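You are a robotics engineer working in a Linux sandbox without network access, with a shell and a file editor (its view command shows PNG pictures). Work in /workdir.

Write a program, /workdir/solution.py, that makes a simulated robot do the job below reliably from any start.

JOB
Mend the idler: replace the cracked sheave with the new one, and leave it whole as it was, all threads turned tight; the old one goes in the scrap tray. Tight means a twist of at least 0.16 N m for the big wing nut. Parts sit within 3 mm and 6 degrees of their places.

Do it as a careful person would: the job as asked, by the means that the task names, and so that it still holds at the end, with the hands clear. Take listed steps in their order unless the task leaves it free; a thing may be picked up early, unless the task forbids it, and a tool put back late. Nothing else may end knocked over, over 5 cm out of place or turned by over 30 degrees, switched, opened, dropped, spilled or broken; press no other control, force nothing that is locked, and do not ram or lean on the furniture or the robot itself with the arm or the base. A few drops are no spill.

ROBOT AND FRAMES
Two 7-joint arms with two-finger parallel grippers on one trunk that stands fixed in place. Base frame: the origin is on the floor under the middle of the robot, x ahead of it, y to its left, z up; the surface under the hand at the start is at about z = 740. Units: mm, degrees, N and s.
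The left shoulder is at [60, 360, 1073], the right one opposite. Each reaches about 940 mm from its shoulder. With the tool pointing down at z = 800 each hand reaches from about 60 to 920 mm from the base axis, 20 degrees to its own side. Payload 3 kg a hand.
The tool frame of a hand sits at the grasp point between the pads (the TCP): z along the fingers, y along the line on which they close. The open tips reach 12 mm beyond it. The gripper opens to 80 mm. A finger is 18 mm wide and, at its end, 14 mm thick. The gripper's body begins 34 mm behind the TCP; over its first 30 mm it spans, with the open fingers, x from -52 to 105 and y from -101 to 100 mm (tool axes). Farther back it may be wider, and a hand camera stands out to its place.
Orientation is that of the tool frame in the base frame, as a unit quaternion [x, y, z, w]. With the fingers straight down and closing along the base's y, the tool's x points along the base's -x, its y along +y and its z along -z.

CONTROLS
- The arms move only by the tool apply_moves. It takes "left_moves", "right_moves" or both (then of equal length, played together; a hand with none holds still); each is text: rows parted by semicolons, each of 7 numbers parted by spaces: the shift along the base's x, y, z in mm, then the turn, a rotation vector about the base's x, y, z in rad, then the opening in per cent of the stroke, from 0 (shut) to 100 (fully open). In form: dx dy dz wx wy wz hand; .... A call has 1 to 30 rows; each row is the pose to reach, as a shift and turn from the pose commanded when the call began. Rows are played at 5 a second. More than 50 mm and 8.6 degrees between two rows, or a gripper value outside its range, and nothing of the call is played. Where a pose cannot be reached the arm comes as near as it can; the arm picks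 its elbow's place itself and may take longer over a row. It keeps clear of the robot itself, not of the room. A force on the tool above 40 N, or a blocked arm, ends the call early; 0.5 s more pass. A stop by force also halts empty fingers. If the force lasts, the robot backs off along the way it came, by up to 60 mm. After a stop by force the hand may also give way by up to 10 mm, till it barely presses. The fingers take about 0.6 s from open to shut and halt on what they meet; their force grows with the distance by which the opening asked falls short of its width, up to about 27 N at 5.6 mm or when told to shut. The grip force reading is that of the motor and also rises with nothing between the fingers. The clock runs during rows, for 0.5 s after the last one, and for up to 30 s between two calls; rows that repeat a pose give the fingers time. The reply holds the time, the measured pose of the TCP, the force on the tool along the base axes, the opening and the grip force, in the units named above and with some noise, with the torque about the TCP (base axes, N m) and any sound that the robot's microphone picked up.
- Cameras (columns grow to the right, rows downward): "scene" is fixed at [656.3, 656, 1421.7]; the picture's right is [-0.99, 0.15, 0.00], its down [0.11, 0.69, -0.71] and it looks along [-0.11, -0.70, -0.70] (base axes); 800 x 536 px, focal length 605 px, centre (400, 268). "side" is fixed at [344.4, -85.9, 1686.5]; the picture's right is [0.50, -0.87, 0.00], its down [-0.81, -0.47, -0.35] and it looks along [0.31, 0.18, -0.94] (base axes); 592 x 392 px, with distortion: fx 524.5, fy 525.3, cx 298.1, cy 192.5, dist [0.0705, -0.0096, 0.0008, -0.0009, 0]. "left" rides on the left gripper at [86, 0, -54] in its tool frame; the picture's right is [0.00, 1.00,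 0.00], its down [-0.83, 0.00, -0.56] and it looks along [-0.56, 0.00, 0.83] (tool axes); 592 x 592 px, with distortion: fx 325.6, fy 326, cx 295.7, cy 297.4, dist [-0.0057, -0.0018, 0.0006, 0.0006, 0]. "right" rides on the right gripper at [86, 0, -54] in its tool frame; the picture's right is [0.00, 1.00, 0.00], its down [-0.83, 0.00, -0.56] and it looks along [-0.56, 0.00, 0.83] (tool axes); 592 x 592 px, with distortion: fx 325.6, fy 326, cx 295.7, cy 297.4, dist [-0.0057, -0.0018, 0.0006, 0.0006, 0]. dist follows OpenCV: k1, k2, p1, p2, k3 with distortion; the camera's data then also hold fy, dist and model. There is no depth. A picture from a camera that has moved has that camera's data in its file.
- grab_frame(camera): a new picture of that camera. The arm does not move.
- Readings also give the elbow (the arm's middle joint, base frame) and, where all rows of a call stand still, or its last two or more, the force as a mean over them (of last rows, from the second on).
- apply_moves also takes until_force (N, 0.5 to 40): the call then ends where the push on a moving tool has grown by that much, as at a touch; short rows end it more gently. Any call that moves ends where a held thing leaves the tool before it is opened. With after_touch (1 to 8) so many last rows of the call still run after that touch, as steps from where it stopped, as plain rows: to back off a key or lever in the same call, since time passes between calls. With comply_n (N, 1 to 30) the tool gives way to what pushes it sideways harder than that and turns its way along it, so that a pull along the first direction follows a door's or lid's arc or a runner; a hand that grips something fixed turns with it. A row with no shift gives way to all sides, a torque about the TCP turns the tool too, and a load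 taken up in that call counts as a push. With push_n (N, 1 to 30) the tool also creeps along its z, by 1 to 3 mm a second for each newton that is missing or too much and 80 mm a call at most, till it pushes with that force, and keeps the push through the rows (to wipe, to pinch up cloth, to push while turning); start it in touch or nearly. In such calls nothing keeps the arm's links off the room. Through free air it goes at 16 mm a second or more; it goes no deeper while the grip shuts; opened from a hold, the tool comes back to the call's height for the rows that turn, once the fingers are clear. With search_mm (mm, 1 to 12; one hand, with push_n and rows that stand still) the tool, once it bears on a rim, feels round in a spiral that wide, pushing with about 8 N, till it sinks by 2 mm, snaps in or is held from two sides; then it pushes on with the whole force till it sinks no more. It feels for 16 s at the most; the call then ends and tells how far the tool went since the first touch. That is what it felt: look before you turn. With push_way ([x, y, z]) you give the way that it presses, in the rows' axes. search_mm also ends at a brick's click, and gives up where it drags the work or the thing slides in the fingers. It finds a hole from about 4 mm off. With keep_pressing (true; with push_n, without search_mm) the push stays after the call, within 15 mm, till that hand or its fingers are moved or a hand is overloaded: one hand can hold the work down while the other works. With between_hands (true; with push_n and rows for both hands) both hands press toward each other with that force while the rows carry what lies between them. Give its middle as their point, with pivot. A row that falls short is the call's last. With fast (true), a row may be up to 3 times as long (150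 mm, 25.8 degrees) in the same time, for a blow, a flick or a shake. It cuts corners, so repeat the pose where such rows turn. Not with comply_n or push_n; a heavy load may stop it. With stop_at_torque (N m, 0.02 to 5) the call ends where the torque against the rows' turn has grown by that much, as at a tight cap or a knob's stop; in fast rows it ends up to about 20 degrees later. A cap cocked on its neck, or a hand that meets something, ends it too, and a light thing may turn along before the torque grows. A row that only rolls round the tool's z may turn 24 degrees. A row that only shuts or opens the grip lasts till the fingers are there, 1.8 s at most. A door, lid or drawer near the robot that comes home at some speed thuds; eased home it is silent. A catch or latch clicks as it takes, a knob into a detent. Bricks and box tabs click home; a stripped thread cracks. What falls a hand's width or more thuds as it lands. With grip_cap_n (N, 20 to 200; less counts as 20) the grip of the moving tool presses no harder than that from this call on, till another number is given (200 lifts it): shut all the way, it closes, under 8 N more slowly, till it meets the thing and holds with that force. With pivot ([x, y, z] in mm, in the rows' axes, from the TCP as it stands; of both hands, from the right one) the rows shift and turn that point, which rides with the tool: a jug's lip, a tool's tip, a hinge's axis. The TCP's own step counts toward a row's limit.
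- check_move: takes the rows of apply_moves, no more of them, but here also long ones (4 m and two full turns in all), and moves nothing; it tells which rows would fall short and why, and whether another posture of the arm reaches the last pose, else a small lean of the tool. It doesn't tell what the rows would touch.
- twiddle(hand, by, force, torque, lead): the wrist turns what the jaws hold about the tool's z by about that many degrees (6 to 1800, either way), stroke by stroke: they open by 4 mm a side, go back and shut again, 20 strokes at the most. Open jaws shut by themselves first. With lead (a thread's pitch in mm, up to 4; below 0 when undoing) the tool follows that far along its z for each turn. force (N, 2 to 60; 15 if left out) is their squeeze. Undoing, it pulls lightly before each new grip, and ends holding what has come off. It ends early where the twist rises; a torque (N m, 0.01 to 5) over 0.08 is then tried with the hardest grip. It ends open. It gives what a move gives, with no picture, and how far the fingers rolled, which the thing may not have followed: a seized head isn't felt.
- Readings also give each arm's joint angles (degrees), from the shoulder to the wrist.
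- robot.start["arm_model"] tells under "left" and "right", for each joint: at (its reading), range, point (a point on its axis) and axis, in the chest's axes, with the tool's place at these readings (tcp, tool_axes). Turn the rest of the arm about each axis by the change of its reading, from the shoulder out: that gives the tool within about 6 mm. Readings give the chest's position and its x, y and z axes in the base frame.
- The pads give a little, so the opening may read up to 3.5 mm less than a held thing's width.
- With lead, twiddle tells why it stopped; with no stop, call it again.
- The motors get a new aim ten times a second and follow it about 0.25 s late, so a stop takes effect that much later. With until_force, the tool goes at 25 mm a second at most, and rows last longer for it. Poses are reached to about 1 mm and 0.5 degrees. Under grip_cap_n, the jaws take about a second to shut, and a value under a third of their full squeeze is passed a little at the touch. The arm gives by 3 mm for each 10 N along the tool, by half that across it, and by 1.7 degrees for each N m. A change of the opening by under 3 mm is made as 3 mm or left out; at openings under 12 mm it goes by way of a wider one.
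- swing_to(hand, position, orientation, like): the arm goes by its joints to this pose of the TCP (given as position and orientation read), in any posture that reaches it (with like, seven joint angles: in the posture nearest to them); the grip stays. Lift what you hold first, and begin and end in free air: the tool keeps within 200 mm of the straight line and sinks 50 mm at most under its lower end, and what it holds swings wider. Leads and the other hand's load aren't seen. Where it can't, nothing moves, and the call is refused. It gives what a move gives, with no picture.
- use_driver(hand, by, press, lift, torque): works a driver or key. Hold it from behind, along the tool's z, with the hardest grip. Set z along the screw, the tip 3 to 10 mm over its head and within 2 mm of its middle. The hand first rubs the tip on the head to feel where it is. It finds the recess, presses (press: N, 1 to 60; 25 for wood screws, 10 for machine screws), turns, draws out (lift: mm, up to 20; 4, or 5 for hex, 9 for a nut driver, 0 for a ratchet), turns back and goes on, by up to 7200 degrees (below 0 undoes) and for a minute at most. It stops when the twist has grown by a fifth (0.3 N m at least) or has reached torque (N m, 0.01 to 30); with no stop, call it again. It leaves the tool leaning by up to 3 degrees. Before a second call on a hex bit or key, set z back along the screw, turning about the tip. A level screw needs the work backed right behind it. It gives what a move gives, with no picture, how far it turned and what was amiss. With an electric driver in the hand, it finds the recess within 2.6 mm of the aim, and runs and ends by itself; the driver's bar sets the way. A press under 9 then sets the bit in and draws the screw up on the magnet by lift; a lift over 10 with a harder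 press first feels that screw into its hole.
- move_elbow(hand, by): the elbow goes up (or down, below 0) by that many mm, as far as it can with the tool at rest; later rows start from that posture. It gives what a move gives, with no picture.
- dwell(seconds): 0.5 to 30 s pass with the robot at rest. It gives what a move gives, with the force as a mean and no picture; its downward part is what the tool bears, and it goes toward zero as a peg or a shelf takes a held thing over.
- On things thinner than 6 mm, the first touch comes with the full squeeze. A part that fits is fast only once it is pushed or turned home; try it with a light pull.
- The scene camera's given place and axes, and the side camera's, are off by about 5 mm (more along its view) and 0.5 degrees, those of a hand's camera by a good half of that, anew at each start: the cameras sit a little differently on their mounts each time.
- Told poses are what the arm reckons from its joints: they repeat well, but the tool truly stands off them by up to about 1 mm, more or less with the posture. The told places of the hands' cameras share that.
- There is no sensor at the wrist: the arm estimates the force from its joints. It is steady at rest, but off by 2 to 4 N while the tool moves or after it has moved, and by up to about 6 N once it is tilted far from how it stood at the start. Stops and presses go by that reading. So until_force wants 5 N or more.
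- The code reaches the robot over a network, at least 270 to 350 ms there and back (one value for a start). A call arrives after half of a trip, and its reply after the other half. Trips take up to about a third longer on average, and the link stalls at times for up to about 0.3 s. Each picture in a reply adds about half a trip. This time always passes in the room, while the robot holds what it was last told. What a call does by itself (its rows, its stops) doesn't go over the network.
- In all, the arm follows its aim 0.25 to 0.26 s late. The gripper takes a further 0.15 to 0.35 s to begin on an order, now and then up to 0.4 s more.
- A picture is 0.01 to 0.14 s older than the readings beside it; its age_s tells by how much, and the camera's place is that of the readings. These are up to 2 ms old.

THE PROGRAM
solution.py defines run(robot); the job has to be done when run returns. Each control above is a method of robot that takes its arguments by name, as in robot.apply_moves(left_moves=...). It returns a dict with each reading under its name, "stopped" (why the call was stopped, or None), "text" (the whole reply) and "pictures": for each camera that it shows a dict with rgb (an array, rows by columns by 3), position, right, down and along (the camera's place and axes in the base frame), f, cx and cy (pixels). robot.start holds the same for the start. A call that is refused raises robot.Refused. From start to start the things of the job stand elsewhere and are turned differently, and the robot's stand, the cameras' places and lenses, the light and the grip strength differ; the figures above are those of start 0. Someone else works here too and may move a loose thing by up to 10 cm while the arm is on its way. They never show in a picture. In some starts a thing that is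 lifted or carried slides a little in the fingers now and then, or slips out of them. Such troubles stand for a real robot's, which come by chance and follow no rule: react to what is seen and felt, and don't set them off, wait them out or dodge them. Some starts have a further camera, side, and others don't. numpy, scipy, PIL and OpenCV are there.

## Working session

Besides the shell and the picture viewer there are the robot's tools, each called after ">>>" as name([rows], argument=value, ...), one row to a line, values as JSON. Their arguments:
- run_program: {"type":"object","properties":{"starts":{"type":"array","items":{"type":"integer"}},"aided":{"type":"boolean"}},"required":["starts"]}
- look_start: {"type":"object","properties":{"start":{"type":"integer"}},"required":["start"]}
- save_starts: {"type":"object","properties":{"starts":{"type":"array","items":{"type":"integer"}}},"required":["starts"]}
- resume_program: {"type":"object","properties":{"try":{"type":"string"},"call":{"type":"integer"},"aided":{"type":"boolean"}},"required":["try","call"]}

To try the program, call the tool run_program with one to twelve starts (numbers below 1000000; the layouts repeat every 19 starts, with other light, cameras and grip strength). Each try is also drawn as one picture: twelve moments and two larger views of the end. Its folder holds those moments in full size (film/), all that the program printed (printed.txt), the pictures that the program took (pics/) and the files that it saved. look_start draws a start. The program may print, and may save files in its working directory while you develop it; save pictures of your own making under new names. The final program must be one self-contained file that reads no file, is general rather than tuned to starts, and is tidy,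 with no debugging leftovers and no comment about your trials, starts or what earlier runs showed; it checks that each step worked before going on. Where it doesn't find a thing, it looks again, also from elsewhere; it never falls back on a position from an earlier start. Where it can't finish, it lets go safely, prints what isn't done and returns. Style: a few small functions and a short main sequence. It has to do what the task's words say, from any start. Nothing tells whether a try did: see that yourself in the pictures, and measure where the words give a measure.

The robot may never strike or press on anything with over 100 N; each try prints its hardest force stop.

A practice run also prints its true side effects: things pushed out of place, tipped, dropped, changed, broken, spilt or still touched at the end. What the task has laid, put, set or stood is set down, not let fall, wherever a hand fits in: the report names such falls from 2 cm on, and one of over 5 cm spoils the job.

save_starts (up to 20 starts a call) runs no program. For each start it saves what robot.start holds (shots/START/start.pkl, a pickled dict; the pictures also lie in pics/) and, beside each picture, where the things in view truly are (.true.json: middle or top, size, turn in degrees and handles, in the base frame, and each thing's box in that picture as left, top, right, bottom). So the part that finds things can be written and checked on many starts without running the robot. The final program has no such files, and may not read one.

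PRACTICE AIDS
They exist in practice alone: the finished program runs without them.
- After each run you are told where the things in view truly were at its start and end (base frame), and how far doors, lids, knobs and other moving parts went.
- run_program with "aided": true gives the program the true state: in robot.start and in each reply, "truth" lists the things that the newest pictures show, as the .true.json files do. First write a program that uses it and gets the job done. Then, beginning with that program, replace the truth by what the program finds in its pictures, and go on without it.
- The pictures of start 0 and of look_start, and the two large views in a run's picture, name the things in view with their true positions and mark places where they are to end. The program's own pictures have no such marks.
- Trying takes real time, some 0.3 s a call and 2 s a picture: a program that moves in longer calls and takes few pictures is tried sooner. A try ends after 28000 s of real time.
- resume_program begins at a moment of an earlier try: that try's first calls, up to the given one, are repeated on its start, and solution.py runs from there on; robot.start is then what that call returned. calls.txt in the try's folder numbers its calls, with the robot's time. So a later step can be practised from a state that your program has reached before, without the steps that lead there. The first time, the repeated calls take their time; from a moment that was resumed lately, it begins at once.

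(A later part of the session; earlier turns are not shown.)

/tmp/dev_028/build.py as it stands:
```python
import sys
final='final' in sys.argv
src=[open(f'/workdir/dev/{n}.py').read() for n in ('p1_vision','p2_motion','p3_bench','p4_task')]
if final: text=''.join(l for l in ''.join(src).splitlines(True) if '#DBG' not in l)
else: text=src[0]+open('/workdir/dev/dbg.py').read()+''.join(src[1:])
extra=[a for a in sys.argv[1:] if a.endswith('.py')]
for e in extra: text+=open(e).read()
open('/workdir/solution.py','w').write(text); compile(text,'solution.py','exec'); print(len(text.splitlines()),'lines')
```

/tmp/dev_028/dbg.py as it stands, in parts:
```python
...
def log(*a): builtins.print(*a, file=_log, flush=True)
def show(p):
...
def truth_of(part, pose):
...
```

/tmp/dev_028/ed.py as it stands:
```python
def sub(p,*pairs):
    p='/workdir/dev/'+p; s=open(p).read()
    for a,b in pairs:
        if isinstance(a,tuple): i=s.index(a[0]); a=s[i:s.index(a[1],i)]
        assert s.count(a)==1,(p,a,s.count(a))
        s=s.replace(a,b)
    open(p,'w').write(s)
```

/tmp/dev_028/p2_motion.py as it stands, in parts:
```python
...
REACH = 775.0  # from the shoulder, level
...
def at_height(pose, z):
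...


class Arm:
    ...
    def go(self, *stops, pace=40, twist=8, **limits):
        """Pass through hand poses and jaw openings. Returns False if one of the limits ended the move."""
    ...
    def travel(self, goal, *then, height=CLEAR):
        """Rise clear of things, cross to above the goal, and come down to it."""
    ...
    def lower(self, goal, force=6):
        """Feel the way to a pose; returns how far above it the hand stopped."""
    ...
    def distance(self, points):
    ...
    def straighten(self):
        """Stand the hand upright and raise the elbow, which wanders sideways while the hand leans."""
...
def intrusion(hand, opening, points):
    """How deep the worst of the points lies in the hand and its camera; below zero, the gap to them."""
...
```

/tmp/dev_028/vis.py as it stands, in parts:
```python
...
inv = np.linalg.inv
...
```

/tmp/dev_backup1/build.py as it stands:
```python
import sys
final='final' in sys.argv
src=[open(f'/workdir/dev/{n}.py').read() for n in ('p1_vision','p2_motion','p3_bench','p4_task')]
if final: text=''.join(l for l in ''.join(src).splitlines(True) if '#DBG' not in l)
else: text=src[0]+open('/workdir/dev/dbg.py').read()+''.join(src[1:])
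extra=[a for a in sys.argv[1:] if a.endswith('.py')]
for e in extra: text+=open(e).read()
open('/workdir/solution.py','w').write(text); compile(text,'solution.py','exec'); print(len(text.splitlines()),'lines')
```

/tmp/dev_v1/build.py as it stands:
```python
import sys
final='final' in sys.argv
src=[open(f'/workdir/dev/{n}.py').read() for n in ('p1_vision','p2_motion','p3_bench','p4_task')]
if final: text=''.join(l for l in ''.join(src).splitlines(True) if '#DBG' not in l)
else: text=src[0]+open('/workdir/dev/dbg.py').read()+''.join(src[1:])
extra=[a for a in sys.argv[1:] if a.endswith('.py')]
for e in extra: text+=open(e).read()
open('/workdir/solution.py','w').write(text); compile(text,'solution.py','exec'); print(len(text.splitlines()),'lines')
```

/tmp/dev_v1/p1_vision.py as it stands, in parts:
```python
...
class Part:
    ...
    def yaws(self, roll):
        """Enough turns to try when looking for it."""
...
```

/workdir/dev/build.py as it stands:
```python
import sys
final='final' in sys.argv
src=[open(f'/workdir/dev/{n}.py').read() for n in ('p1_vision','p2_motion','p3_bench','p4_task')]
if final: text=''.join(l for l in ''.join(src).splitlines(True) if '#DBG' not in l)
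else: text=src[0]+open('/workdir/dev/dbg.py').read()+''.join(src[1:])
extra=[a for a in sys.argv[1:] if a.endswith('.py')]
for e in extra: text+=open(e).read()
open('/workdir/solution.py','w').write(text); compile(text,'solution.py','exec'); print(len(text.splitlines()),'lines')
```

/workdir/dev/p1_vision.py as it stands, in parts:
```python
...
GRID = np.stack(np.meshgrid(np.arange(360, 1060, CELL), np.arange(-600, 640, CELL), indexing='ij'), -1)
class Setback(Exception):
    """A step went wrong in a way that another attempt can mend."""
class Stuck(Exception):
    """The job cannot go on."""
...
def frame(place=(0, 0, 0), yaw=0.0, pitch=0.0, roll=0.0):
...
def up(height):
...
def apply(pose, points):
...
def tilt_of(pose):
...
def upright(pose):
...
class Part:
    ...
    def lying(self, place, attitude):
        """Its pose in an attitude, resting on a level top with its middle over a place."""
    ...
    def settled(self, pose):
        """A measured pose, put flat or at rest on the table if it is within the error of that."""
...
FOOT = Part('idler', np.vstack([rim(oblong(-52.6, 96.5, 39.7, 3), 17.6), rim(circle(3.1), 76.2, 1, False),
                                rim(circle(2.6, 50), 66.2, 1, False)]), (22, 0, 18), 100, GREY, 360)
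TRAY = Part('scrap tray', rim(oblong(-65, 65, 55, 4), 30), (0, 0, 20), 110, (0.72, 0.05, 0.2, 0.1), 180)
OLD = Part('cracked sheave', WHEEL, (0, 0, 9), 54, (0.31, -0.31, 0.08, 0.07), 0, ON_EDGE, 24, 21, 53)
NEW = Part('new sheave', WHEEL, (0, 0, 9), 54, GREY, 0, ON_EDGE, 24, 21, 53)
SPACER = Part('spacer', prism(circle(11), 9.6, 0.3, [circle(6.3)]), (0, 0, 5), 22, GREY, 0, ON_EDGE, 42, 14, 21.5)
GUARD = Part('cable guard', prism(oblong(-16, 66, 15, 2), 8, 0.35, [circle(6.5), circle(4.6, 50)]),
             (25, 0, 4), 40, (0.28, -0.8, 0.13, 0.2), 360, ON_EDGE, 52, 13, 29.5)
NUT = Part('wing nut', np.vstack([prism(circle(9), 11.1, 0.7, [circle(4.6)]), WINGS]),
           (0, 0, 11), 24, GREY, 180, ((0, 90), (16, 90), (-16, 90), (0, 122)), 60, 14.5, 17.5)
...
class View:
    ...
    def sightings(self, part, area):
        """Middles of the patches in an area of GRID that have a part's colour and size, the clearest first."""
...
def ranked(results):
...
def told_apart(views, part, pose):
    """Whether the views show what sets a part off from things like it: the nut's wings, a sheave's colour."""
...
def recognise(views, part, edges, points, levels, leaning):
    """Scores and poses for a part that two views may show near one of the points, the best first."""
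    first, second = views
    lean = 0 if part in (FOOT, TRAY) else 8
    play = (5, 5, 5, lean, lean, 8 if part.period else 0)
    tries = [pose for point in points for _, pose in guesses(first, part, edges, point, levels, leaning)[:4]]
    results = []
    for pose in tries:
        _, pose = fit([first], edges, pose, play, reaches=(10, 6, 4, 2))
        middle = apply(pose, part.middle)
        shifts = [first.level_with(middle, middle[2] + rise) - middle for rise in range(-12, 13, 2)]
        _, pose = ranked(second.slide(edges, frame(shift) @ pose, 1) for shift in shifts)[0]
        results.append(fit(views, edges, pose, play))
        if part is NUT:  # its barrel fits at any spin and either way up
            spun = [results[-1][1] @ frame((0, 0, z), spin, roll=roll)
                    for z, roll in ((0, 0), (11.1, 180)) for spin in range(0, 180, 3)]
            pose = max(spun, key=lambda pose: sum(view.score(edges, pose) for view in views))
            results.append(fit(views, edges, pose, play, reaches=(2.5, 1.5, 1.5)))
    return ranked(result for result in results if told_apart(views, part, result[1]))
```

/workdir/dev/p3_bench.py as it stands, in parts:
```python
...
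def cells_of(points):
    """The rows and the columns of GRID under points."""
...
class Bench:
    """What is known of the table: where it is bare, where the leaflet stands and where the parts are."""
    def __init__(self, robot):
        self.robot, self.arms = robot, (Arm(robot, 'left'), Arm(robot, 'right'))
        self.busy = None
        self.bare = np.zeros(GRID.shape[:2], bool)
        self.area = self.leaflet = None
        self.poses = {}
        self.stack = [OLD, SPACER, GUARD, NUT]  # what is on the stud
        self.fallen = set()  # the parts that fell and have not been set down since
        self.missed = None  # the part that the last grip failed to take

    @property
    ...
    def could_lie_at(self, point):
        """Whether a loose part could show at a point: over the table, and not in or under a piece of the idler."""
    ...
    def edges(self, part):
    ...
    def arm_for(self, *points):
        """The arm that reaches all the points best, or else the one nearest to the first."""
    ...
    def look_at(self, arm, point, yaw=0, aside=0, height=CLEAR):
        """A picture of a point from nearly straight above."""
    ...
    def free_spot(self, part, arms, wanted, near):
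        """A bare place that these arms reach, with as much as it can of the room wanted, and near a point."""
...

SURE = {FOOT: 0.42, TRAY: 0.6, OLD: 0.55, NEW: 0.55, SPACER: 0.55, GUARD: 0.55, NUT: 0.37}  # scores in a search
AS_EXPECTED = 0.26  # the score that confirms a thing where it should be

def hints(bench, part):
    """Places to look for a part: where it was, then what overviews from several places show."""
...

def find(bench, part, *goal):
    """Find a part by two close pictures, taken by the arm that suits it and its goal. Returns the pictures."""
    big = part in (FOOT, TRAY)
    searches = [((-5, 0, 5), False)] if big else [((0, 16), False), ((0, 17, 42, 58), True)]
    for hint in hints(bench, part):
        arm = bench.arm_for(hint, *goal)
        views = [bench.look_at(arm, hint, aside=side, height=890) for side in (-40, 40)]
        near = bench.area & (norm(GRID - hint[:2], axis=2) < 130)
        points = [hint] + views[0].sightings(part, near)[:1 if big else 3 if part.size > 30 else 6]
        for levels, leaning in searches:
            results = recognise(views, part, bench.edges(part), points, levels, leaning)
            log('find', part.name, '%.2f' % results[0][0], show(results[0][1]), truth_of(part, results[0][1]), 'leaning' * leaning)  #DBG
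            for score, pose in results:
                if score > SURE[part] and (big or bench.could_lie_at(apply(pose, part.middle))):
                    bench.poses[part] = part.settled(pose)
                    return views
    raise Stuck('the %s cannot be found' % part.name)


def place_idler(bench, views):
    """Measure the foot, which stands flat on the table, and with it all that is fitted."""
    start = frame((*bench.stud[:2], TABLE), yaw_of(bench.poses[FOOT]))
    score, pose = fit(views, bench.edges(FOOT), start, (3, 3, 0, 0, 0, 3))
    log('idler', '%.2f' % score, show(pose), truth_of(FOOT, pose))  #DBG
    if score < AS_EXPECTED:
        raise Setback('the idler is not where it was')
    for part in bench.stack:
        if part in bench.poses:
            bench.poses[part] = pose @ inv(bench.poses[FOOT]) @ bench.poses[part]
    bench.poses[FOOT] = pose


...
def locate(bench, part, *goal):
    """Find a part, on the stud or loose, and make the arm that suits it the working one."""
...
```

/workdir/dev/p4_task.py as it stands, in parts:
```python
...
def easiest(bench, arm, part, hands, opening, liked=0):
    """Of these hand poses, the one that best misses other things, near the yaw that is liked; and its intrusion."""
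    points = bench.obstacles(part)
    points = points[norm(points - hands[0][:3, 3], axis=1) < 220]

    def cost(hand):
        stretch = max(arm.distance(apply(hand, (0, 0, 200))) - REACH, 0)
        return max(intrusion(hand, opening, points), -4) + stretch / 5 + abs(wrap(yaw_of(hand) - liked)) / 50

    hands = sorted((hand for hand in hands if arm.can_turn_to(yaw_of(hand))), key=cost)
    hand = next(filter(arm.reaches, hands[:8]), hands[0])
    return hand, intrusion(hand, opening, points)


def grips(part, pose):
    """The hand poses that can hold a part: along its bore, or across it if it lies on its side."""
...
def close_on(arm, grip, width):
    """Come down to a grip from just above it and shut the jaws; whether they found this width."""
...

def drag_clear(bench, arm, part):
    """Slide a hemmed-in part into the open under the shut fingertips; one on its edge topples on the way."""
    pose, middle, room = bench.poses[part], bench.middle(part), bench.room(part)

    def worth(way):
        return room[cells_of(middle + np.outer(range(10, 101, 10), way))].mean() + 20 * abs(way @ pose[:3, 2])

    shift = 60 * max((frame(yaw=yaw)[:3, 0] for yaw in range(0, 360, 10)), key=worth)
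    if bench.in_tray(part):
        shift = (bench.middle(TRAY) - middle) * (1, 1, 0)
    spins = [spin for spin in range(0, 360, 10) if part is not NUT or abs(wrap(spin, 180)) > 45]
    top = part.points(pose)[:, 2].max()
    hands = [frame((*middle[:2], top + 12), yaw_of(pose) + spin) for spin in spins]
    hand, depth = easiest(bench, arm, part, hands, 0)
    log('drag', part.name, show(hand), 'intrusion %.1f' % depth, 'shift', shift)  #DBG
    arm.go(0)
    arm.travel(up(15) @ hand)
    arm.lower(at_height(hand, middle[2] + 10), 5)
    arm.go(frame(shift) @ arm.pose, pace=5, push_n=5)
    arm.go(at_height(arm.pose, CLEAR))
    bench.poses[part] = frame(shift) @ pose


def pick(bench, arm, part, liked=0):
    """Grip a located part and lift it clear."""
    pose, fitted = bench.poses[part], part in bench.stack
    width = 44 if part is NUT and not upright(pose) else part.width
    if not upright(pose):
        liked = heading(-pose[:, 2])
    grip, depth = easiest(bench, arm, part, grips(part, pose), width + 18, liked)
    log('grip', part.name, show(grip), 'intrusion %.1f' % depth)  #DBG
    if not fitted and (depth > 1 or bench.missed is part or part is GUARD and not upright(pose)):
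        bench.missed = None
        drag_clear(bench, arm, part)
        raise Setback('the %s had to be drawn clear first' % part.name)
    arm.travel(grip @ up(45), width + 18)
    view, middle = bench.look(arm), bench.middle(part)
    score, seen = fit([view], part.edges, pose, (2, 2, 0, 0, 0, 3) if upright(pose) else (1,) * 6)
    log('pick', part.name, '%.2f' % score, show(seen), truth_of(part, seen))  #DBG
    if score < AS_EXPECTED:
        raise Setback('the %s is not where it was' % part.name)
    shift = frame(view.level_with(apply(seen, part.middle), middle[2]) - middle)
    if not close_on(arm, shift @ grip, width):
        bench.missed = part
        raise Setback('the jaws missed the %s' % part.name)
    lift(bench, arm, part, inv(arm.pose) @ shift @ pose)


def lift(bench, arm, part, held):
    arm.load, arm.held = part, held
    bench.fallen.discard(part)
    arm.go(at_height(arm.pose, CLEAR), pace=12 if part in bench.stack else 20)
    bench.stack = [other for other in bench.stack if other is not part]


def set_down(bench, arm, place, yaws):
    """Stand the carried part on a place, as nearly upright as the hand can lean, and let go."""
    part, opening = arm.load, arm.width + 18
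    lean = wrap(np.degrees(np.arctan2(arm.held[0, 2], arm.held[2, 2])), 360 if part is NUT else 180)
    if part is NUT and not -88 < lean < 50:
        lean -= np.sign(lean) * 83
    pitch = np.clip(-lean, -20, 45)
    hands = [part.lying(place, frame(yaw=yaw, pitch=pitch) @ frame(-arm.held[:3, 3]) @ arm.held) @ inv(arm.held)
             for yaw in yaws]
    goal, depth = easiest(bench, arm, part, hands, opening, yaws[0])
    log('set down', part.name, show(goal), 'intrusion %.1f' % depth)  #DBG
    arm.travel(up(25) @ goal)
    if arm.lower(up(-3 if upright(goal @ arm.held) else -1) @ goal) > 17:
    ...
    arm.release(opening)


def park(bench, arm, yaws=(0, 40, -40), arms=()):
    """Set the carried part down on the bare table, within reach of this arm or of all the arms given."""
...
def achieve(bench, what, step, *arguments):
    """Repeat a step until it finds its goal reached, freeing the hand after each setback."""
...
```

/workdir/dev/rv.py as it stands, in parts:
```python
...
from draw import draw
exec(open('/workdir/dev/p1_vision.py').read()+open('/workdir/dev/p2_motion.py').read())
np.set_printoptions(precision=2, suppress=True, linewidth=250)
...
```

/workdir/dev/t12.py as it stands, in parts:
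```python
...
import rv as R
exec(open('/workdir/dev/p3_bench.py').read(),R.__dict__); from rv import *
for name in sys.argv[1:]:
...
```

```bash
cd /workdir; grep -v '^  go\|^  pic' runs/026_start7/log.txt | grep -n -B12 -A25 'find spacer 0.57' | cut -c1-170
```

```text
190-find spacer 0.89 [493.6 -155.1 740.4 y0.0 t0.1,1.3] err [ -92.4  -142.03  -41.63] tyaw -101.0 ttilt 0 
191-STATE spacer tilt 0 err [ -92.41 -142.14  -42.  ] tyaw -101.0 ttilt 0
192-grip spacer [493.6 -155.1 754.0 y0.0 t0.0,0.0] intrusion -6.0
193-pick spacer 0.88 [494.5 -154.7 740.0 y0.0 t0.0,0.0] err [ -91.49 -141.66  -42.  ] tyaw -101.0 ttilt 0
194-TUMBLE spacer [612.0 -356.0 798.0 y-52.3 t33.8,-46.1] [613.6 -355.7 797.7 y-52.5 t33.6,-46.1]
195-== cycle
196-find spacer 0.86 [601.6 -342.6 740.9 y-0.0 t-0.5,1.7] err [  15.55 -329.43  -41.09] tyaw -101.0 ttilt 0 
197-STATE spacer tilt 0 err [  15.59 -329.58  -42.  ] tyaw -101.0 ttilt 0
198-grip spacer [601.6 -342.6 754.0 y-0.0 t0.0,0.0] intrusion -6.0
199-pick spacer 0.90 [602.2 -342.1 740.0 y-0.0 t0.0,0.0] err [  16.16 -329.07  -42.  ] tyaw -101.0 ttilt 0
200-TUMBLE spacer [602.0 -346.0 798.0 y-75.9 t13.0,-63.0] [602.3 -346.1 798.2 y-75.8 t13.0,-63.1]
201-== cycle
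202:find spacer 0.57 [598.5 -336.9 752.7 y-160.2 t15.2,-73.6]DOWN err [  13.79 -328.66  -34.82] tyaw -101.0 ttilt 0 
203-STATE spacer tilt 96 err [  13.79 -328.66  -35.64] tyaw -101.0 ttilt 0
204-grip spacer [601.3 -347.0 757.9 y105.3 t5.2,-19.3] intrusion -5.9
205-pick spacer 0.67 [599.1 -337.3 751.5 y-159.9 t15.1,-73.8]DOWN err [  14.37 -329.07  -35.99] tyaw -101.0 ttilt 0
206-set down spacer [703.1 -377.8 757.5 y-30.0 t37.8,-20.7] intrusion -4.7
207-== cycle
208-find spacer 0.90 [700.0 -377.0 739.5 y-0.0 t-0.8,0.6] err [ 113.93 -363.91  -42.52] tyaw -101.0 ttilt 0 
209-STATE spacer tilt 0 err [ 114.   -363.96  -42.  ] tyaw -101.0 ttilt 0
210-grip spacer [700.0 -377.0 754.0 y-0.0 t0.0,0.0] intrusion -6.0
211-pick spacer 0.86 [700.3 -376.7 740.0 y-0.0 t0.0,0.0] err [ 114.3  -363.67  -42.  ] tyaw -101.0 ttilt 0
212-TUMBLE spacer [700.0 -380.0 798.0 y-76.9 t11.4,-58.2] [699.9 -379.0 797.1 y-76.6 t11.8,-58.1]
213-== stand
214-find spacer 0.83 [693.0 -356.0 740.6 y-0.0 t-0.3,2.3] err [ 107.01 -342.77  -41.41] tyaw -101.0 ttilt 0 
215-STATE spacer tilt 0 err [ 107.03 -342.97  -42.  ] tyaw -101.0 ttilt 0
216-== cycle
217-  hint new sheave 0.66 [672.9 -167.1 740.0 y-0.0 t0.0,0.0]
218-find new sheave 0.92 [669.4 -167.5 750.7 y0.0 t0.1,-0.4] err [-0.61 -1.58  0.68] tyaw 23.0 ttilt 0 
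219-STATE new sheave tilt 0 err [-0.61 -1.58  0.68] tyaw 23.0 ttilt 0
220-grip new sheave [669.4 -167.7 771.7 y-0.0 t0.1,-0.4] intrusion -9.2
221-pick new sheave 0.89 [669.3 -167.4 750.7 y0.0 t0.1,-0.4] err [-0.67 -1.5   0.68] tyaw 23.0 ttilt 0
222-TUMBLE new sheave [566.0 -356.0 798.0 y-66.7 t21.0,-56.6] [567.4 -355.5 797.6 y-66.9 t21.0,-56.7]
223-== cycle
224-find new sheave 0.92 [545.0 -303.8 740.3 y-0.0 t-1.1,-0.8] err [-125.19 -137.88   -9.74] tyaw 23.0 ttilt 0 
225-STATE new sheave tilt 0 err [-125.02 -137.75  -10.  ] tyaw 23.0 ttilt 0
226-grip new sheave [545.0 -303.8 761.0 y-0.0 t0.0,0.0] intrusion -6.7
227-pick new sheave 0.88 [545.3 -304.1 740.0 y0.1 t0.0,0.0] err [-124.71 -138.06  -10.  ] tyaw 23.0 ttilt 0
```

```bash
cd /workdir; export PYTHONPATH=$PYTHONPATH:/workdir/dev; python3 - <<'EOF'
from ed import sub
sub('p3_bench.py',
("        self.missed = None  # the part that the last grip failed to take\n",
 "        self.tries = 0  # the grips tried since a part was last moved\n"),
("SURE = {FOOT: 0.42, TRAY: 0.6, OLD: 0.55, NEW: 0.55, SPACER: 0.55, GUARD: 0.55, NUT: 0.37}  # scores in a search\n",
 "SURE = {FOOT: 0.42, TRAY: 0.6, OLD: 0.52, NEW: 0.52, SPACER: 0.52, GUARD: 0.55, NUT: 0.37}  # scores in a search\n"),
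(("def find(bench, part, *goal):", "def place_idler"),
'''def best_match(bench, views, part, points, levels, leaning=False):
    """The score and the pose of the best match for a part near one of the points."""
    results = recognise(views, part, bench.edges(part), points, levels, leaning)
    log('find', part.name, '%.2f' % ranked(results)[0][0], show(ranked(results)[0][1]), truth_of(part, ranked(results)[0][1]), 'leaning' * leaning)  #DBG
    return ranked((score, pose) for score, pose in results
                  if part in (FOOT, TRAY) or bench.could_lie_at(apply(pose, part.middle)))[0]


def find(bench, part, *goal):
    """Find a part by two close pictures, taken by the arm that suits it and its goal. Returns the pictures."""
    big = part in (FOOT, TRAY)
    for hint in hints(bench, part):
        arm = bench.arm_for(hint, *goal)
        views = [bench.look_at(arm, hint, aside=side, height=890) for side in (-40, 40)]
        near = bench.area & (norm(GRID - hint[:2], axis=2) < 130)
        points = [hint] + views[0].sightings(part, near)[:1 if big else 3 if part.size > 30 else 6]
        score, pose = best_match(bench, views, part, points, (-5, 0, 5) if big else (0, 16))
        if not big and score < SURE[part] + (0 if part is NUT else 0.2):  # it may lean on something
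            score, pose = ranked([(score, pose), best_match(bench, views, part, points, (0, 17, 42, 58), True)])[0]
        if score > SURE[part]:
            bench.poses[part] = part.settled(pose)
            return views
    raise Stuck('the %s cannot be found' % part.name)


'''))
sub('p1_vision.py',
('''    """Scores and poses for a part that two views may show near one of the points, the best first."""''',
 '''    """Scores and poses for a part that two views may show near one of the points."""'''),
("    return ranked(result for result in results if told_apart(views, part, result[1]))\n",
 "    return [(score, pose) for score, pose in results if told_apart(views, part, pose)]\n"))
sub('p4_task.py',
('''    """Of these hand poses, the one that best misses other things, near the yaw that is liked; and its intrusion."""''',
 '''    """Of these hand poses, the one that best misses other things, near the yaw that is liked; and if it will do."""'''),
('''    hand = next(filter(arm.reaches, hands[:8]), hands[0])
    return hand, intrusion(hand, opening, points)
''','''    hand = next(filter(arm.reaches, hands[:8]), None)
    log('easiest', show(hand), hand is None or 'intrusion %.1f' % intrusion(hand, opening, points))  #DBG
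    return (hands[0], False) if hand is None else (hand, intrusion(hand, opening, points) <= 1)
'''),
(("def drag_clear", "    shift = 60 * max"),
'''def drag_clear(bench, arm, part):
    """Slide an awkward part into the open under the shut fingertips; one on its edge topples on the way."""
    pose, middle, room = bench.poses[part], bench.middle(part), bench.room(part)

    def worth(way):
        across = abs(way @ pose[:3, 2]) * (200 if part is GUARD else 20)
        stretch = max(arm.distance(middle + 60 * way) - REACH + 20, 0)
        return room[cells_of(middle + np.outer(range(10, 101, 10), way))].mean() + across - 2 * stretch

'''),
('''    hand, depth = easiest(bench, arm, part, hands, 0)
    log('drag', part.name, show(hand), 'intrusion %.1f' % depth, 'shift', shift)  #DBG
''','''    hand, _ = easiest(bench, arm, part, hands, 0)
    log('drag', part.name, show(hand), 'shift', shift)  #DBG
'''),
('''    bench.poses[part] = frame(shift) @ pose


def pick''','''    bench.poses[part], bench.tries = frame(shift) @ pose, 0


def pick'''),
('''    grip, depth = easiest(bench, arm, part, grips(part, pose), width + 18, liked)
    log('grip', part.name, show(grip), 'intrusion %.1f' % depth)  #DBG
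    if not fitted and (depth > 1 or bench.missed is part or part is GUARD and not upright(pose)):
        bench.missed = None
        drag_clear(bench, arm, part)
''','''    grip, free = easiest(bench, arm, part, grips(part, pose), width + 18, liked)
    log('grip', part.name, show(grip), free)  #DBG
    bench.tries += 1
    if not fitted and (not free or bench.tries > 2 or part is GUARD and not upright(pose)):
        drag_clear(bench, arm, part)
'''),
('''        bench.missed = part
''',''),
('''    arm.load, arm.held = part, held
    bench.fallen''','''    arm.load, arm.held, bench.tries = part, held, 0
    bench.fallen'''),
('''    goal, depth = easiest(bench, arm, part, hands, opening, yaws[0])
    log('set down', part.name, show(goal), 'intrusion %.1f' % depth)  #DBG
''','''    goal, _ = easiest(bench, arm, part, hands, opening, yaws[0])
    log('set down', part.name, show(goal))  #DBG
'''))
EOF
python3 dev/build.py; grep -n 'recognise' dev/*.py | grep -v '^dev/p'
```

```text
1189 lines
dev/bench1.py:20:    t=time.time(); s,p=recognise(vs,part,part.edges,points,(0,16),False)[0]; t1=time.time()-t
dev/bench2.py:27:    t0=time.time(); res=R.recognise(vs,part,part.edges,points,(0,16),False); t0=time.time()-t0
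```

```bash
cd /workdir; cat > dev/x10.py <<'EOF'

# practice only: stand a sheave on its edge, and lay it flat again
def on_edge(bench):
    part = NEW
    locate(bench, part); arm = bench.busy
    log('STATE', part.name, 'tilt %.0f' % tilt_of(bench.poses[part]), truth_of(part, bench.poses[part]))
    pose = bench.poses[part]
    if tilt_of(pose) > 5 or bench.room(part)[cells_of(bench.middle(part))] < 90:
        pick(bench, arm, part)
        if upright(arm.held): set_down(bench, arm, bench.free_spot(part, [arm], 130, (600, 200 * arm.sign)), [0])
        else: park(bench, arm)
        return False
    grip = frame(bench.middle(part) + (0, 0, 6), 0, -20)
    arm.travel(grip @ up(45), 75)
    if not close_on(arm, grip, 53): raise Setback('missed')
    lift(bench, arm, part, inv(arm.pose) @ pose)
    spot = bench.free_spot(part, [arm], 130, (620, 150 * arm.sign))
    hand = frame(spot + [0, 0, 34], arm.sign * _rng.uniform(40, 80), 60)
    arm.travel(at_height(hand, 870)); arm.go(up(15) @ hand); arm.lower(hand); arm.load = None
    log('EDGE', show(hand), show(arm.measured))
    arm.go(75, arm.pose, at_height(arm.pose, 880)); bench.poses[part] = part.lying(spot, frame())
    arm.straighten()
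    return True
def run(robot):
    global _rng
    _rng = np.random.default_rng(int(robot.start['pictures']['left']['rgb'].sum()))
    bench = Bench(robot); achieve(bench, 'bearings', get_bearings)
    for arm in bench.arms: achieve(bench, 'cal', calibrate, arm)
    for k in range(4): achieve(bench, 'edge', on_edge)
    def stand(bench):
        part = NEW
        locate(bench, part); log('STATE', part.name, 'tilt %.0f' % tilt_of(bench.poses[part]), truth_of(part, bench.poses[part]))
        if upright(bench.poses[part]): return True
        pick(bench, bench.busy, part); park(bench, bench.busy)
    achieve(bench, 'stand', stand)
EOF
python3 dev/build.py dev/x10.py
```

```text
1224 lines
```

>>> run_program(starts=[2,9,15], aided=true)

```text
start 2: the program ran to its end; ended at 409 s after 213 calls; force stops 0; side effects: none; picture: runs/032_start2/film.png
truly, at the start (base frame, mm): idler foot middle [734.0, 134.0, 778.0], turned -47.0 degrees; sheave middle [721.0, -18.0, 757.0], turned 124.0 degrees; idler spacer middle [719.0, 150.0, 787.0], turned -47.0 degrees; yellow cable guard middle [736.0, 132.0, 796.0], turned -47.0 degrees; big wing nut middle [719.0, 150.0, 811.0], turned -47.0 degrees; cracked sheave middle [719.0, 150.0, 773.0], turned -47.0 degrees; scrap tray top [700.0, 355.0, 744.0], turned -90.0 degrees; sheave board middle [766.0, -75.0, 748.0], turned -89.0 degrees; idler leaflet middle [915.0, 119.0, 885.0], turned -90.0 degrees; scrap tray middle [700.0, 355.0, 755.0], turned -90.0 degrees
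truly, at the end (base frame, mm): idler foot middle [734.0, 134.0, 778.0], turned -47.0 degrees; sheave middle [587.0, 223.0, 749.0], turned 113.0 degrees; idler spacer middle [719.0, 150.0, 787.0], turned -47.0 degrees; yellow cable guard middle [736.0, 132.0, 796.0], turned -47.0 degrees; big wing nut middle [719.0, 150.0, 811.0], turned -47.0 degrees; cracked sheave middle [719.0, 150.0, 773.0], turned -47.0 degrees; scrap tray top [700.0, 355.0, 744.0], turned -90.0 degrees; scrap tray middle [700.0, 355.0, 755.0], turned -90.0 degrees; idler leaflet middle [915.0, 119.0, 885.0], turned -90.0 degrees; sheave board middle [766.0, -75.0, 748.0], turned -89.0 degrees
edge: the new sheave slipped; trying again
edge: the new sheave slipped; trying again
edge: the new sheave slipped; trying again

start 9: the program ran to its end; ended at 398 s after 205 calls; force stops 0; side effects: none; picture: runs/032_start9/film.png
truly, at the start (base frame, mm): idler foot middle [638.0, 85.0, 778.0], turned -50.0 degrees; sheave middle [713.0, -101.0, 757.0], turned 64.0 degrees; idler spacer middle [624.0, 102.0, 787.0], turned -50.0 degrees; yellow cable guard middle [640.0, 83.0, 796.0], turned -50.0 degrees; big wing nut middle [624.0, 102.0, 811.0], turned -50.0 degrees; cracked sheave middle [624.0, 102.0, 773.0], turned -50.0 degrees; scrap tray top [700.0, 355.0, 744.0], turned -90.0 degrees; sheave board middle [769.0, -113.0, 748.0], turned -92.0 degrees; scrap tray middle [700.0, 355.0, 755.0], turned -90.0 degrees
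truly, at the end (base frame, mm): idler foot middle [638.0, 85.0, 778.0], turned -50.0 degrees; sheave middle [672.0, -246.0, 749.0], turned -27.0 degrees; idler spacer middle [624.0, 102.0, 787.0], turned -50.0 degrees; yellow cable guard middle [640.0, 83.0, 796.0], turned -50.0 degrees; big wing nut middle [624.0, 102.0, 811.0], turned -50.0 degrees; cracked sheave middle [624.0, 102.0, 773.0], turned -50.0 degrees; scrap tray top [700.0, 355.0, 744.0], turned -90.0 degrees; sheave board middle [769.0, -113.0, 748.0], turned -92.0 degrees; scrap tray middle [700.0, 355.0, 755.0], turned -90.0 degrees

start 15: the program ran to its end; ended at 429 s after 243 calls; force stops 0; side effects: none; picture: runs/032_start15/film.png
truly, at the start (base frame, mm): idler foot middle [662.0, 124.0, 778.0], turned -128.0 degrees; sheave middle [630.0, -47.0, 759.0], turned -119.0 degrees; idler spacer middle [675.0, 141.0, 787.0], turned -128.0 degrees; yellow cable guard middle [660.0, 121.0, 796.0], turned -128.0 degrees; big wing nut middle [675.0, 141.0, 811.0], turned -128.0 degrees; cracked sheave middle [675.0, 141.0, 773.0], turned -128.0 degrees; scrap tray top [650.0, 355.0, 744.0], turned -90.0 degrees; sheave board middle [664.0, -80.0, 748.0], turned -92.0 degrees; scrap tray middle [650.0, 355.0, 755.0], turned -90.0 degrees
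truly, at the end (base frame, mm): idler foot middle [662.0, 124.0, 778.0], turned -128.0 degrees; sheave middle [568.0, -153.0, 749.0], turned 49.0 degrees; yellow cable guard middle [660.0, 121.0, 796.0], turned -128.0 degrees; big wing nut middle [675.0, 141.0, 811.0], turned -128.0 degrees; cracked sheave middle [675.0, 141.0, 773.0], turned -128.0 degrees; scrap tray top [650.0, 355.0, 744.0], turned -90.0 degrees; sheave board middle [664.0, -80.0, 748.0], turned -92.0 degrees; scrap tray middle [650.0, 355.0, 755.0], turned -90.0 degrees; idler leaflet middle [864.0, 133.0, 885.0], turned -87.0 degrees
edge: the new sheave slipped; trying again
edge: the new sheave slipped; trying again
stand: the new sheave slipped; trying again
```

```bash
cd /workdir; for k in 2 9 15; do echo "#### $k"; grep -v '^  go\|^  pic\|^easiest\|^calib\|^align\|^corr\|hint\|^idler' runs/032_start$k/log.txt | cut -c1-135 | tail -n +6; done
```

```text
#### 2
== edge
find new sheave 0.92 [720.1 -20.8 749.0 y-0.1 t0.2,18.2] err [-0.86 -0.01  0.56] tyaw 124.0 ttilt 18 
STATE new sheave tilt 18 err [-0.86 -0.01 -0.66] tyaw 124.0 ttilt 18
grip new sheave [720.2 -14.3 767.7 y0.0 t0.2,18.2] True
pick new sheave 0.89 [720.5 -21.4 748.0 y-0.2 t0.2,18.2] err [-0.42 -0.64 -0.45] tyaw 124.0 ttilt 18
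set down new sheave [610.0 -204.0 761.0 y-0.0 t0.0,-0.0]
== edge
find new sheave 0.92 [609.7 -204.2 740.2 y-0.0 t-0.6,-0.2] err [-0.35 -0.23  0.17] tyaw 127.0 ttilt 0 
STATE new sheave tilt 0 err [-0.25 -0.19  0.  ] tyaw 127.0 ttilt 0
SETBACK the new sheave slipped
== edge
find new sheave 0.91 [609.2 -210.3 740.5 y0.0 t-1.0,0.1] err [ 0.09 -0.25  0.52] tyaw 129.0 ttilt 0 
STATE new sheave tilt 0 err [ 0.25 -0.27  0.  ] tyaw 129.0 ttilt 0
EDGE [610.0 -198.0 774.0 y-67.9 t19.0,-53.4] [610.8 -197.4 773.0 y-68.2 t18.8,-53.8]
== edge
find new sheave 0.68 [605.5 -189.0 768.2 y-157.7 t21.5,-68.4]DOWN err [-0.19 -0.38  0.96] tyaw 22.0 ttilt 90 
find new sheave 0.30 [613.6 -209.2 759.5 y11.9 t-10.8,61.0] err [ 2.88 -4.3  -3.44] tyaw 22.0 ttilt 90 leaning
STATE new sheave tilt 92 err [-0.19 -0.38  0.18] tyaw 22.0 ttilt 90
grip new sheave [610.9 -202.6 773.7 y111.5 t7.2,-18.6] True
pick new sheave 0.69 [605.6 -189.2 767.3 y-156.5 t21.4,-68.6]DOWN err [-0.07 -0.54  0.2 ] tyaw 22.0 ttilt 90
set down new sheave [713.8 -235.1 767.3 y-60.0 t20.7,-37.8]
SETBACK the new sheave slipped
== edge
find new sheave 0.92 [595.9 -262.9 740.5 y0.0 t2.0,-0.0] err [-0.77  0.13  0.49] tyaw -27.0 ttilt 180 
STATE new sheave tilt 0 err [-1.09  0.13  0.  ] tyaw -27.0 ttilt 180
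grip new sheave [595.9 -262.9 761.0 y0.0 t0.0,0.0] True
pick new sheave 0.90 [596.9 -263.6 740.0 y0.1 t0.0,0.0] err [-0.12 -0.61  0.  ] tyaw -27.0 ttilt 180
set down new sheave [604.0 32.0 761.0 y0.0 t-0.0,0.0]
== edge
find new sheave 0.92 [604.6 32.6 740.5 y0.0 t-0.0,-0.3] err [ 0.64 -0.42  0.55] tyaw -27.0 ttilt 180 
STATE new sheave tilt 0 err [ 0.65 -0.38  0.  ] tyaw -27.0 ttilt 180
EDGE [606.0 26.0 774.0 y49.1 t34.5,40.9] [606.4 26.2 774.3 y48.7 t34.8,40.5]
== edge
find new sheave 0.69 [597.2 19.6 768.4 y-26.7 t41.2,48.8]DOWN err [ 0.12 -0.66  1.36] tyaw -41.0 ttilt 90 
find new sheave 0.32 [592.2 18.6 769.2 y131.5 t38.9,41.4] err [-5.14 -2.49  5.91] tyaw -41.0 ttilt 90 leaning
STATE new sheave tilt 90 err [ 0.12 -0.66  0.03] tyaw -41.0 ttilt 90
grip new sheave [606.8 30.5 773.5 y-131.2 t13.0,14.9] True
pick new sheave 0.68 [597.9 20.1 767.3 y-20.5 t41.3,48.7]DOWN err [ 0.82 -0.13  0.22] tyaw -41.0 ttilt 90
set down new sheave [583.1 221.8 766.9 y30.0 t37.8,20.7]
SETBACK the new sheave slipped
== edge
find new sheave 0.94 [592.7 85.5 740.7 y-0.0 t-0.1,0.0] err [ 0.73 -0.5   0.7 ] tyaw 48.0 ttilt 180 
STATE new sheave tilt 0 err [ 0.74 -0.5   0.  ] tyaw 48.0 ttilt 180
EDGE [606.0 34.0 774.0 y61.4 t24.5,49.5] [606.0 34.4 773.7 y61.7 t24.4,49.8]
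== edge
find new sheave 0.62 [593.7 29.9 766.9 y153.4 t27.4,62.4] err [ 0.86 -0.11  0.34] tyaw 151.0 ttilt 90 
find new sheave 0.31 [593.9 31.3 767.7 y156.1 t18.7,51.2] err [-0.16  0.36  5.5 ] tyaw 151.0 ttilt 90 leaning
STATE new sheave tilt 87 err [ 0.86 -0.11  0.34] tyaw 151.0 ttilt 90
grip new sheave [600.4 42.8 773.8 y-117.5 t9.1,17.7] True
pick new sheave 0.72 [593.7 29.3 766.9 y153.8 t28.0,61.8] err [ 0.91 -0.74  0.34] tyaw 151.0 ttilt 90
set down new sheave [583.1 221.8 765.8 y30.0 t37.8,20.7]
== edge
find new sheave 0.93 [581.0 218.5 740.7 y-0.0 t0.4,0.4] err [ 1.02 -0.45  0.75] tyaw -122.0 ttilt 180 
STATE new sheave tilt 0 err [ 0.97 -0.52  0.  ] tyaw -122.0 ttilt 180
EDGE [580.0 100.0 774.0 y70.7 t16.6,54.8] [579.3 100.1 774.1 y70.5 t16.7,54.9]
== stand
find new sheave 0.64 [588.5 85.6 769.2 y-17.3 t19.7,70.3]DOWN err [ 0.5  -0.89  2.03] tyaw -19.0 ttilt 90 
find new sheave 0.31 [697.6 149.4 751.2 y107.8 t23.1,3.7] err [110.16  55.03  -7.55] tyaw -19.0 ttilt 90 leaning
STATE new sheave tilt 91 err [ 0.5  -0.89  0.16] tyaw -19.0 ttilt 90
grip new sheave [593.4 99.3 773.7 y-109.7 t6.6,18.8] True
pick new sheave 0.67 [589.0 85.0 765.7 y-18.0 t19.8,70.1]DOWN err [ 1.09 -1.54 -1.53] tyaw -19.0 ttilt 90
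set down new sheave [583.1 221.8 767.2 y30.0 t37.8,20.7]
== stand
find new sheave 0.93 [587.6 223.1 740.4 y-0.0 t-0.0,0.2] err [0.58 0.17 0.38] tyaw 113.0 ttilt 180 
STATE new sheave tilt 0 err [0.59 0.13 0.  ] tyaw 113.0 ttilt 180
#### 9
== edge
find new sheave 0.95 [716.5 -99.6 749.3 y-0.9 t-19.8,0.3] err [0.41 1.4  0.8 ] tyaw 64.0 ttilt 20 
STATE new sheave tilt 20 err [ 0.41  1.4  -0.01] tyaw 64.0 ttilt 20
grip new sheave [709.4 -99.5 768.3 y-0.1 t-19.8,0.3] True
pick new sheave 0.90 [717.3 -100.3 748.8 y-0.7 t-19.8,0.3] err [1.22 0.79 0.28] tyaw 64.0 ttilt 20
set down new sheave [606.0 -210.0 761.0 y0.0 t-0.0,-0.0]
== edge
find new sheave 0.91 [606.0 -208.5 739.6 y-0.0 t-1.1,-0.3] err [ 0.8   1.44 -0.43] tyaw 63.0 ttilt 0 
STATE new sheave tilt 0 err [0.97 1.49 0.  ] tyaw 63.0 ttilt 0
EDGE [602.0 -168.0 774.0 y-62.6 t23.5,-50.3] [602.2 -169.2 773.4 y-62.5 t23.4,-50.2]
== edge
find new sheave 0.58 [582.8 -166.0 767.9 y-153.5 t27.1,-62.9]DOWN err [-0.11  2.02  0.71] tyaw 27.0 ttilt 90 
find new sheave 0.28 [581.4 -164.2 763.0 y23.5 t27.8,-50.1] err [-1.44  4.92  0.01] tyaw 27.0 ttilt 90 leaning
STATE new sheave tilt 91 err [-0.11  2.02  0.11] tyaw 27.0 ttilt 90
grip new sheave [589.4 -178.9 773.6 y117.1 t9.0,-17.7] True
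pick new sheave 0.71 [583.9 -166.6 767.7 y-153.3 t27.2,-62.8]DOWN err [1.02 1.42 0.68] tyaw 27.0 ttilt 90
set down new sheave [643.1 -237.8 767.1 y-30.0 t37.8,-20.7]
== edge
find new sheave 0.91 [636.4 -238.6 740.0 y0.1 t-1.7,-0.2] err [0.1  1.4  0.02] tyaw -115.0 ttilt 0 
STATE new sheave tilt 0 err [0.36 1.44 0.  ] tyaw -115.0 ttilt 0
EDGE [638.0 -230.0 774.0 y-76.9 t11.3,-57.5] [638.4 -230.3 773.9 y-77.0 t11.3,-57.8]
== edge
find new sheave 0.61 [652.4 -215.8 768.2 y-168.1 t11.6,-78.3]DOWN err [-0.81  1.43  1.  ] tyaw -169.0 ttilt 90 
find new sheave 0.28 [656.2 -234.3 770.2 y24.5 t-21.1,57.5] err [-2.09 -0.74  6.74] tyaw -169.0 ttilt 90 leaning
STATE new sheave tilt 91 err [-0.81  1.43  0.16] tyaw -169.0 ttilt 90
grip new sheave [655.3 -230.0 773.7 y101.6 t3.9,-19.6] True
pick new sheave 0.69 [653.6 -216.4 767.8 y-168.1 t11.5,-78.5]DOWN err [0.43 0.83 0.76] tyaw -169.0 ttilt 90
set down new sheave [565.1 -259.8 767.2 y-30.0 t37.8,-20.7]
== edge
find new sheave 0.92 [554.5 -254.1 739.7 y0.0 t-0.5,-0.4] err [ 0.44  0.84 -0.34] tyaw -2.0 ttilt 0 
STATE new sheave tilt 0 err [0.53 0.9  0.  ] tyaw -2.0 ttilt 0
grip new sheave [554.5 -254.1 761.0 y-0.0 t0.0,0.0] True
pick new sheave 0.90 [554.6 -254.7 740.0 y-0.0 t0.0,0.0] err [0.6  0.26 0.  ] tyaw -2.0 ttilt 0
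set down new sheave [602.0 -122.0 761.0 y0.0 t-0.0,-0.0]
== edge
find new sheave 0.93 [601.9 -120.9 739.8 y-0.0 t-0.7,-0.6] err [-0.21  1.05 -0.16] tyaw -1.0 ttilt 0 
STATE new sheave tilt 0 err [-0.1   1.14  0.  ] tyaw -1.0 ttilt 0
EDGE [600.0 -150.0 774.0 y-57.8 t27.5,-47.1] [600.7 -150.0 774.3 y-57.8 t27.6,-47.0]
== edge
find new sheave 0.62 [593.7 -140.2 768.6 y-148.4 t32.2,-57.8]DOWN err [-0.54  2.18  1.44] tyaw -148.0 ttilt 90 
find new sheave 0.29 [590.5 -136.5 762.5 y35.6 t35.3,-46.2] err [-3.29  7.05 -1.09] tyaw -148.0 ttilt 90 leaning
STATE new sheave tilt 91 err [-0.54  2.18  0.08] tyaw -148.0 ttilt 90
grip new sheave [601.4 -152.5 773.6 y122.2 t10.5,-16.8] True
pick new sheave 0.71 [594.7 -140.7 768.0 y-148.3 t32.2,-57.8]DOWN err [0.5  1.71 0.92] tyaw -148.0 ttilt 90
set down new sheave [635.1 -229.8 767.0 y-30.0 t37.8,-20.7]
== edge
find new sheave 0.89 [626.5 -223.1 740.6 y0.0 t0.2,-0.3] err [0.48 1.82 0.62] tyaw 150.0 ttilt 0 
STATE new sheave tilt 0 err [0.46 1.87 0.  ] tyaw 150.0 ttilt 0
EDGE [614.0 -218.0 774.0 y-46.8 t36.4,-39.1] [614.3 -218.5 773.4 y-46.7 t36.3,-39.1]
== stand
find new sheave 0.65 [595.7 -220.4 767.8 y-129.6 t42.7,-47.3]DOWN err [-0.17  1.96  0.75] tyaw -137.0 ttilt 90 
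find new sheave 0.28 [591.0 -220.0 768.1 y48.0 t41.0,-36.6] err [-5.08  3.63  5.22] tyaw -137.0 ttilt 90 leaning
STATE new sheave tilt 90 err [-0.17  1.96  0.01] tyaw -137.0 ttilt 90
grip new sheave [605.6 -231.1 773.5 y132.7 t13.4,-14.6] True
pick new sheave 0.72 [596.3 -221.0 767.6 y-131.6 t42.9,-47.1]DOWN err [0.45 1.42 0.59] tyaw -137.0 ttilt 90
set down new sheave [683.1 -247.8 766.8 y-30.0 t37.8,-20.7]
== stand
find new sheave 0.91 [672.3 -245.0 740.5 y0.0 t-1.1,-0.2] err [0.16 1.01 0.47] tyaw -27.0 ttilt 0 
STATE new sheave tilt 0 err [0.33 1.04 0.  ] tyaw -27.0 ttilt 0
#### 15
== edge
find new sheave 0.91 [630.2 -47.2 750.7 y0.0 t0.5,-0.8] err [ 0.23 -0.28  0.67] tyaw -119.0 ttilt 0 
STATE new sheave tilt 1 err [ 0.23 -0.28  0.67] tyaw -119.0 ttilt 0
grip new sheave [630.3 -47.4 771.7 y-0.0 t0.5,-0.8] True
pick new sheave 0.92 [629.7 -47.6 750.7 y-0.0 t0.5,-0.8] err [-0.28 -0.69  0.67] tyaw -119.0 ttilt 0
set down new sheave [546.0 -224.0 761.0 y0.0 t-0.0,0.0]
== edge
find new sheave 0.94 [547.0 -223.2 740.2 y-0.0 t-0.5,-0.1] err [-0.09 -0.25  0.19] tyaw -120.0 ttilt 0 
STATE new sheave tilt 0 err [-0.01 -0.23  0.  ] tyaw -120.0 ttilt 0
EDGE [550.0 -224.0 774.0 y-40.1 t41.5,-33.9] [550.8 -224.3 773.9 y-40.0 t41.8,-33.7]
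== edge
find new sheave 0.94 [548.6 -234.0 740.2 y-0.0 t-0.8,-0.3] err [  1.49 -11.08   0.18] tyaw -120.0 ttilt 0 
STATE new sheave tilt 0 err [  1.62 -11.04   0.  ] tyaw -120.0 ttilt 0
EDGE [550.0 -224.0 774.0 y-52.9 t31.5,-43.7] [550.2 -223.2 773.7 y-52.8 t31.6,-43.5]
== edge
find new sheave 0.62 [547.8 -213.4 769.2 y-143.2 t36.2,-53.8]DOWN err [-0.92  0.35  2.15] tyaw -144.0 ttilt 90 
find new sheave 0.23 [545.4 -211.8 766.9 y35.9 t33.2,-48.0] err [-3.64  2.53  3.35] tyaw -144.0 ttilt 90 leaning
STATE new sheave tilt 90 err [-0.92  0.35  0.05] tyaw -144.0 ttilt 90
grip new sheave [556.4 -225.1 773.5 y126.2 t11.7,-16.0] True
pick new sheave 0.68 [548.4 -214.0 767.1 y-143.6 t36.4,-53.6]DOWN err [-0.25 -0.23 -0.01] tyaw -144.0 ttilt 90
set down new sheave [659.1 -235.8 766.9 y-30.0 t37.8,-20.7]
== edge
find new sheave 0.94 [653.4 -235.7 740.4 y-0.0 t-0.6,-0.1] err [0.29 0.27 0.39] tyaw 16.0 ttilt 180 
STATE new sheave tilt 0 err [0.39 0.29 0.  ] tyaw 16.0 ttilt 180
grip new sheave [653.4 -235.7 761.0 y-0.0 t0.0,0.0] True
pick new sheave 0.88 [653.4 -236.0 740.0 y0.1 t0.0,0.0] err [0.37 0.   0.  ] tyaw 16.0 ttilt 180
set down new sheave [658.0 -234.0 761.0 y0.0 t0.0,0.0]
== edge
find new sheave 0.93 [658.1 -234.0 740.4 y-0.0 t-0.7,-0.2] err [4.95 1.92 0.41] tyaw 16.0 ttilt 180 
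STATE new sheave tilt 0 err [5.06 1.95 0.  ] tyaw 16.0 ttilt 180
SETBACK the new sheave slipped
== edge
find new sheave 0.91 [683.2 -269.6 740.4 y0.0 t-0.4,-0.2] err [-0.82  0.34  0.4 ] tyaw 91.0 ttilt 0 
STATE new sheave tilt 0 err [-0.75  0.36  0.  ] tyaw 91.0 ttilt 0
grip new sheave [683.2 -269.6 761.0 y-0.0 t0.0,0.0] True
pick new sheave 0.89 [683.6 -269.8 740.0 y0.0 t0.0,0.0] err [-0.39  0.16  0.  ] tyaw 91.0 ttilt 0
set down new sheave [656.0 -234.0 761.0 y0.0 t-0.0,-0.0]
== edge
find new sheave 0.92 [657.0 -233.6 740.3 y-0.0 t-1.1,-0.3] err [-0.21 -0.67  0.3 ] tyaw 91.0 ttilt 0 
STATE new sheave tilt 0 err [-0.03 -0.63  0.  ] tyaw 91.0 ttilt 0
EDGE [656.0 -234.0 774.0 y-55.2 t29.6,-45.3] [657.1 -234.4 773.5 y-55.1 t29.6,-45.5]
== edge
find new sheave 0.61 [650.2 -225.4 768.7 y-144.4 t34.7,-55.3]DOWN err [-0.64  0.19  1.65] tyaw 35.0 ttilt 90 
find new sheave 0.27 [652.6 -227.9 749.0 y36.1 t31.1,-48.1] err [  1.23  -1.6  -14.21] tyaw 35.0 ttilt 90 leaning
STATE new sheave tilt 91 err [-0.64  0.19  0.06] tyaw 35.0 ttilt 90
grip new sheave [658.5 -237.4 773.6 y124.7 t11.2,-16.3] True
pick new sheave 0.71 [650.9 -225.9 767.0 y-144.8 t34.9,-55.1]DOWN err [ 0.05 -0.31 -0.09] tyaw 35.0 ttilt 90
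set down new sheave [527.1 2.2 767.0 y-30.0 t37.8,-20.7]
== edge
find new sheave 0.94 [516.5 8.4 740.1 y-0.0 t-0.7,0.1] err [ 0.41 -0.64  0.1 ] tyaw -119.0 ttilt 0 
STATE new sheave tilt 0 err [ 0.52 -0.65  0.  ] tyaw -119.0 ttilt 0
grip new sheave [516.5 8.4 761.0 y-0.0 t0.0,0.0] True
pick new sheave 0.92 [516.1 8.4 740.0 y-0.0 t0.0,0.0] err [ 0.06 -0.56  0.  ] tyaw -119.0 ttilt 0
set down new sheave [532.0 210.0 761.0 y0.0 t0.0,-0.0]
== edge
find new sheave 0.94 [532.2 209.6 739.8 y-0.1 t-0.9,0.7] err [ 1.1  -1.3  -0.22] tyaw -121.0 ttilt 0 
STATE new sheave tilt 0 err [ 1.23 -1.41  0.  ] tyaw -121.0 ttilt 0
SETBACK the new sheave slipped
== edge
find new sheave 0.93 [535.9 187.3 740.0 y-0.0 t-0.9,0.3] err [ 0.76 -0.63 -0.04] tyaw -131.0 ttilt 0 
STATE new sheave tilt 0 err [ 0.9  -0.67  0.  ] tyaw -131.0 ttilt 0
EDGE [532.0 210.0 774.0 y47.0 t36.2,39.3] [532.5 210.4 773.7 y46.8 t36.3,38.9]
== stand
find new sheave 0.70 [521.2 206.1 768.3 y1.7 t43.2,46.8]DOWN err [ 0.4  -1.34  1.29] tyaw -43.0 ttilt 90 
find new sheave 0.35 [636.7 124.3 766.3 y59.9 t42.9,-27.6] err [115.78 -93.87   4.41] tyaw -43.0 ttilt 90 leaning
STATE new sheave tilt 90 err [ 0.4  -1.34  0.  ] tyaw -43.0 ttilt 90
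grip new sheave [531.2 216.7 773.5 y-133.2 t13.5,14.4] True
pick new sheave 0.67 [521.6 206.6 766.7 y-36.2 t43.5,46.5]DOWN err [ 0.79 -0.83 -0.33] tyaw -43.0 ttilt 90
set down new sheave [545.8 -220.9 766.8 y60.0 t20.7,37.8]
SETBACK the new sheave slipped
== stand
find new sheave 0.91 [567.8 -152.9 740.2 y0.0 t-0.6,-0.3] err [-0.29  0.02  0.23] tyaw 49.0 ttilt 0 
STATE new sheave tilt 0 err [-0.2   0.06  0.  ] tyaw 49.0 ttilt 0
```

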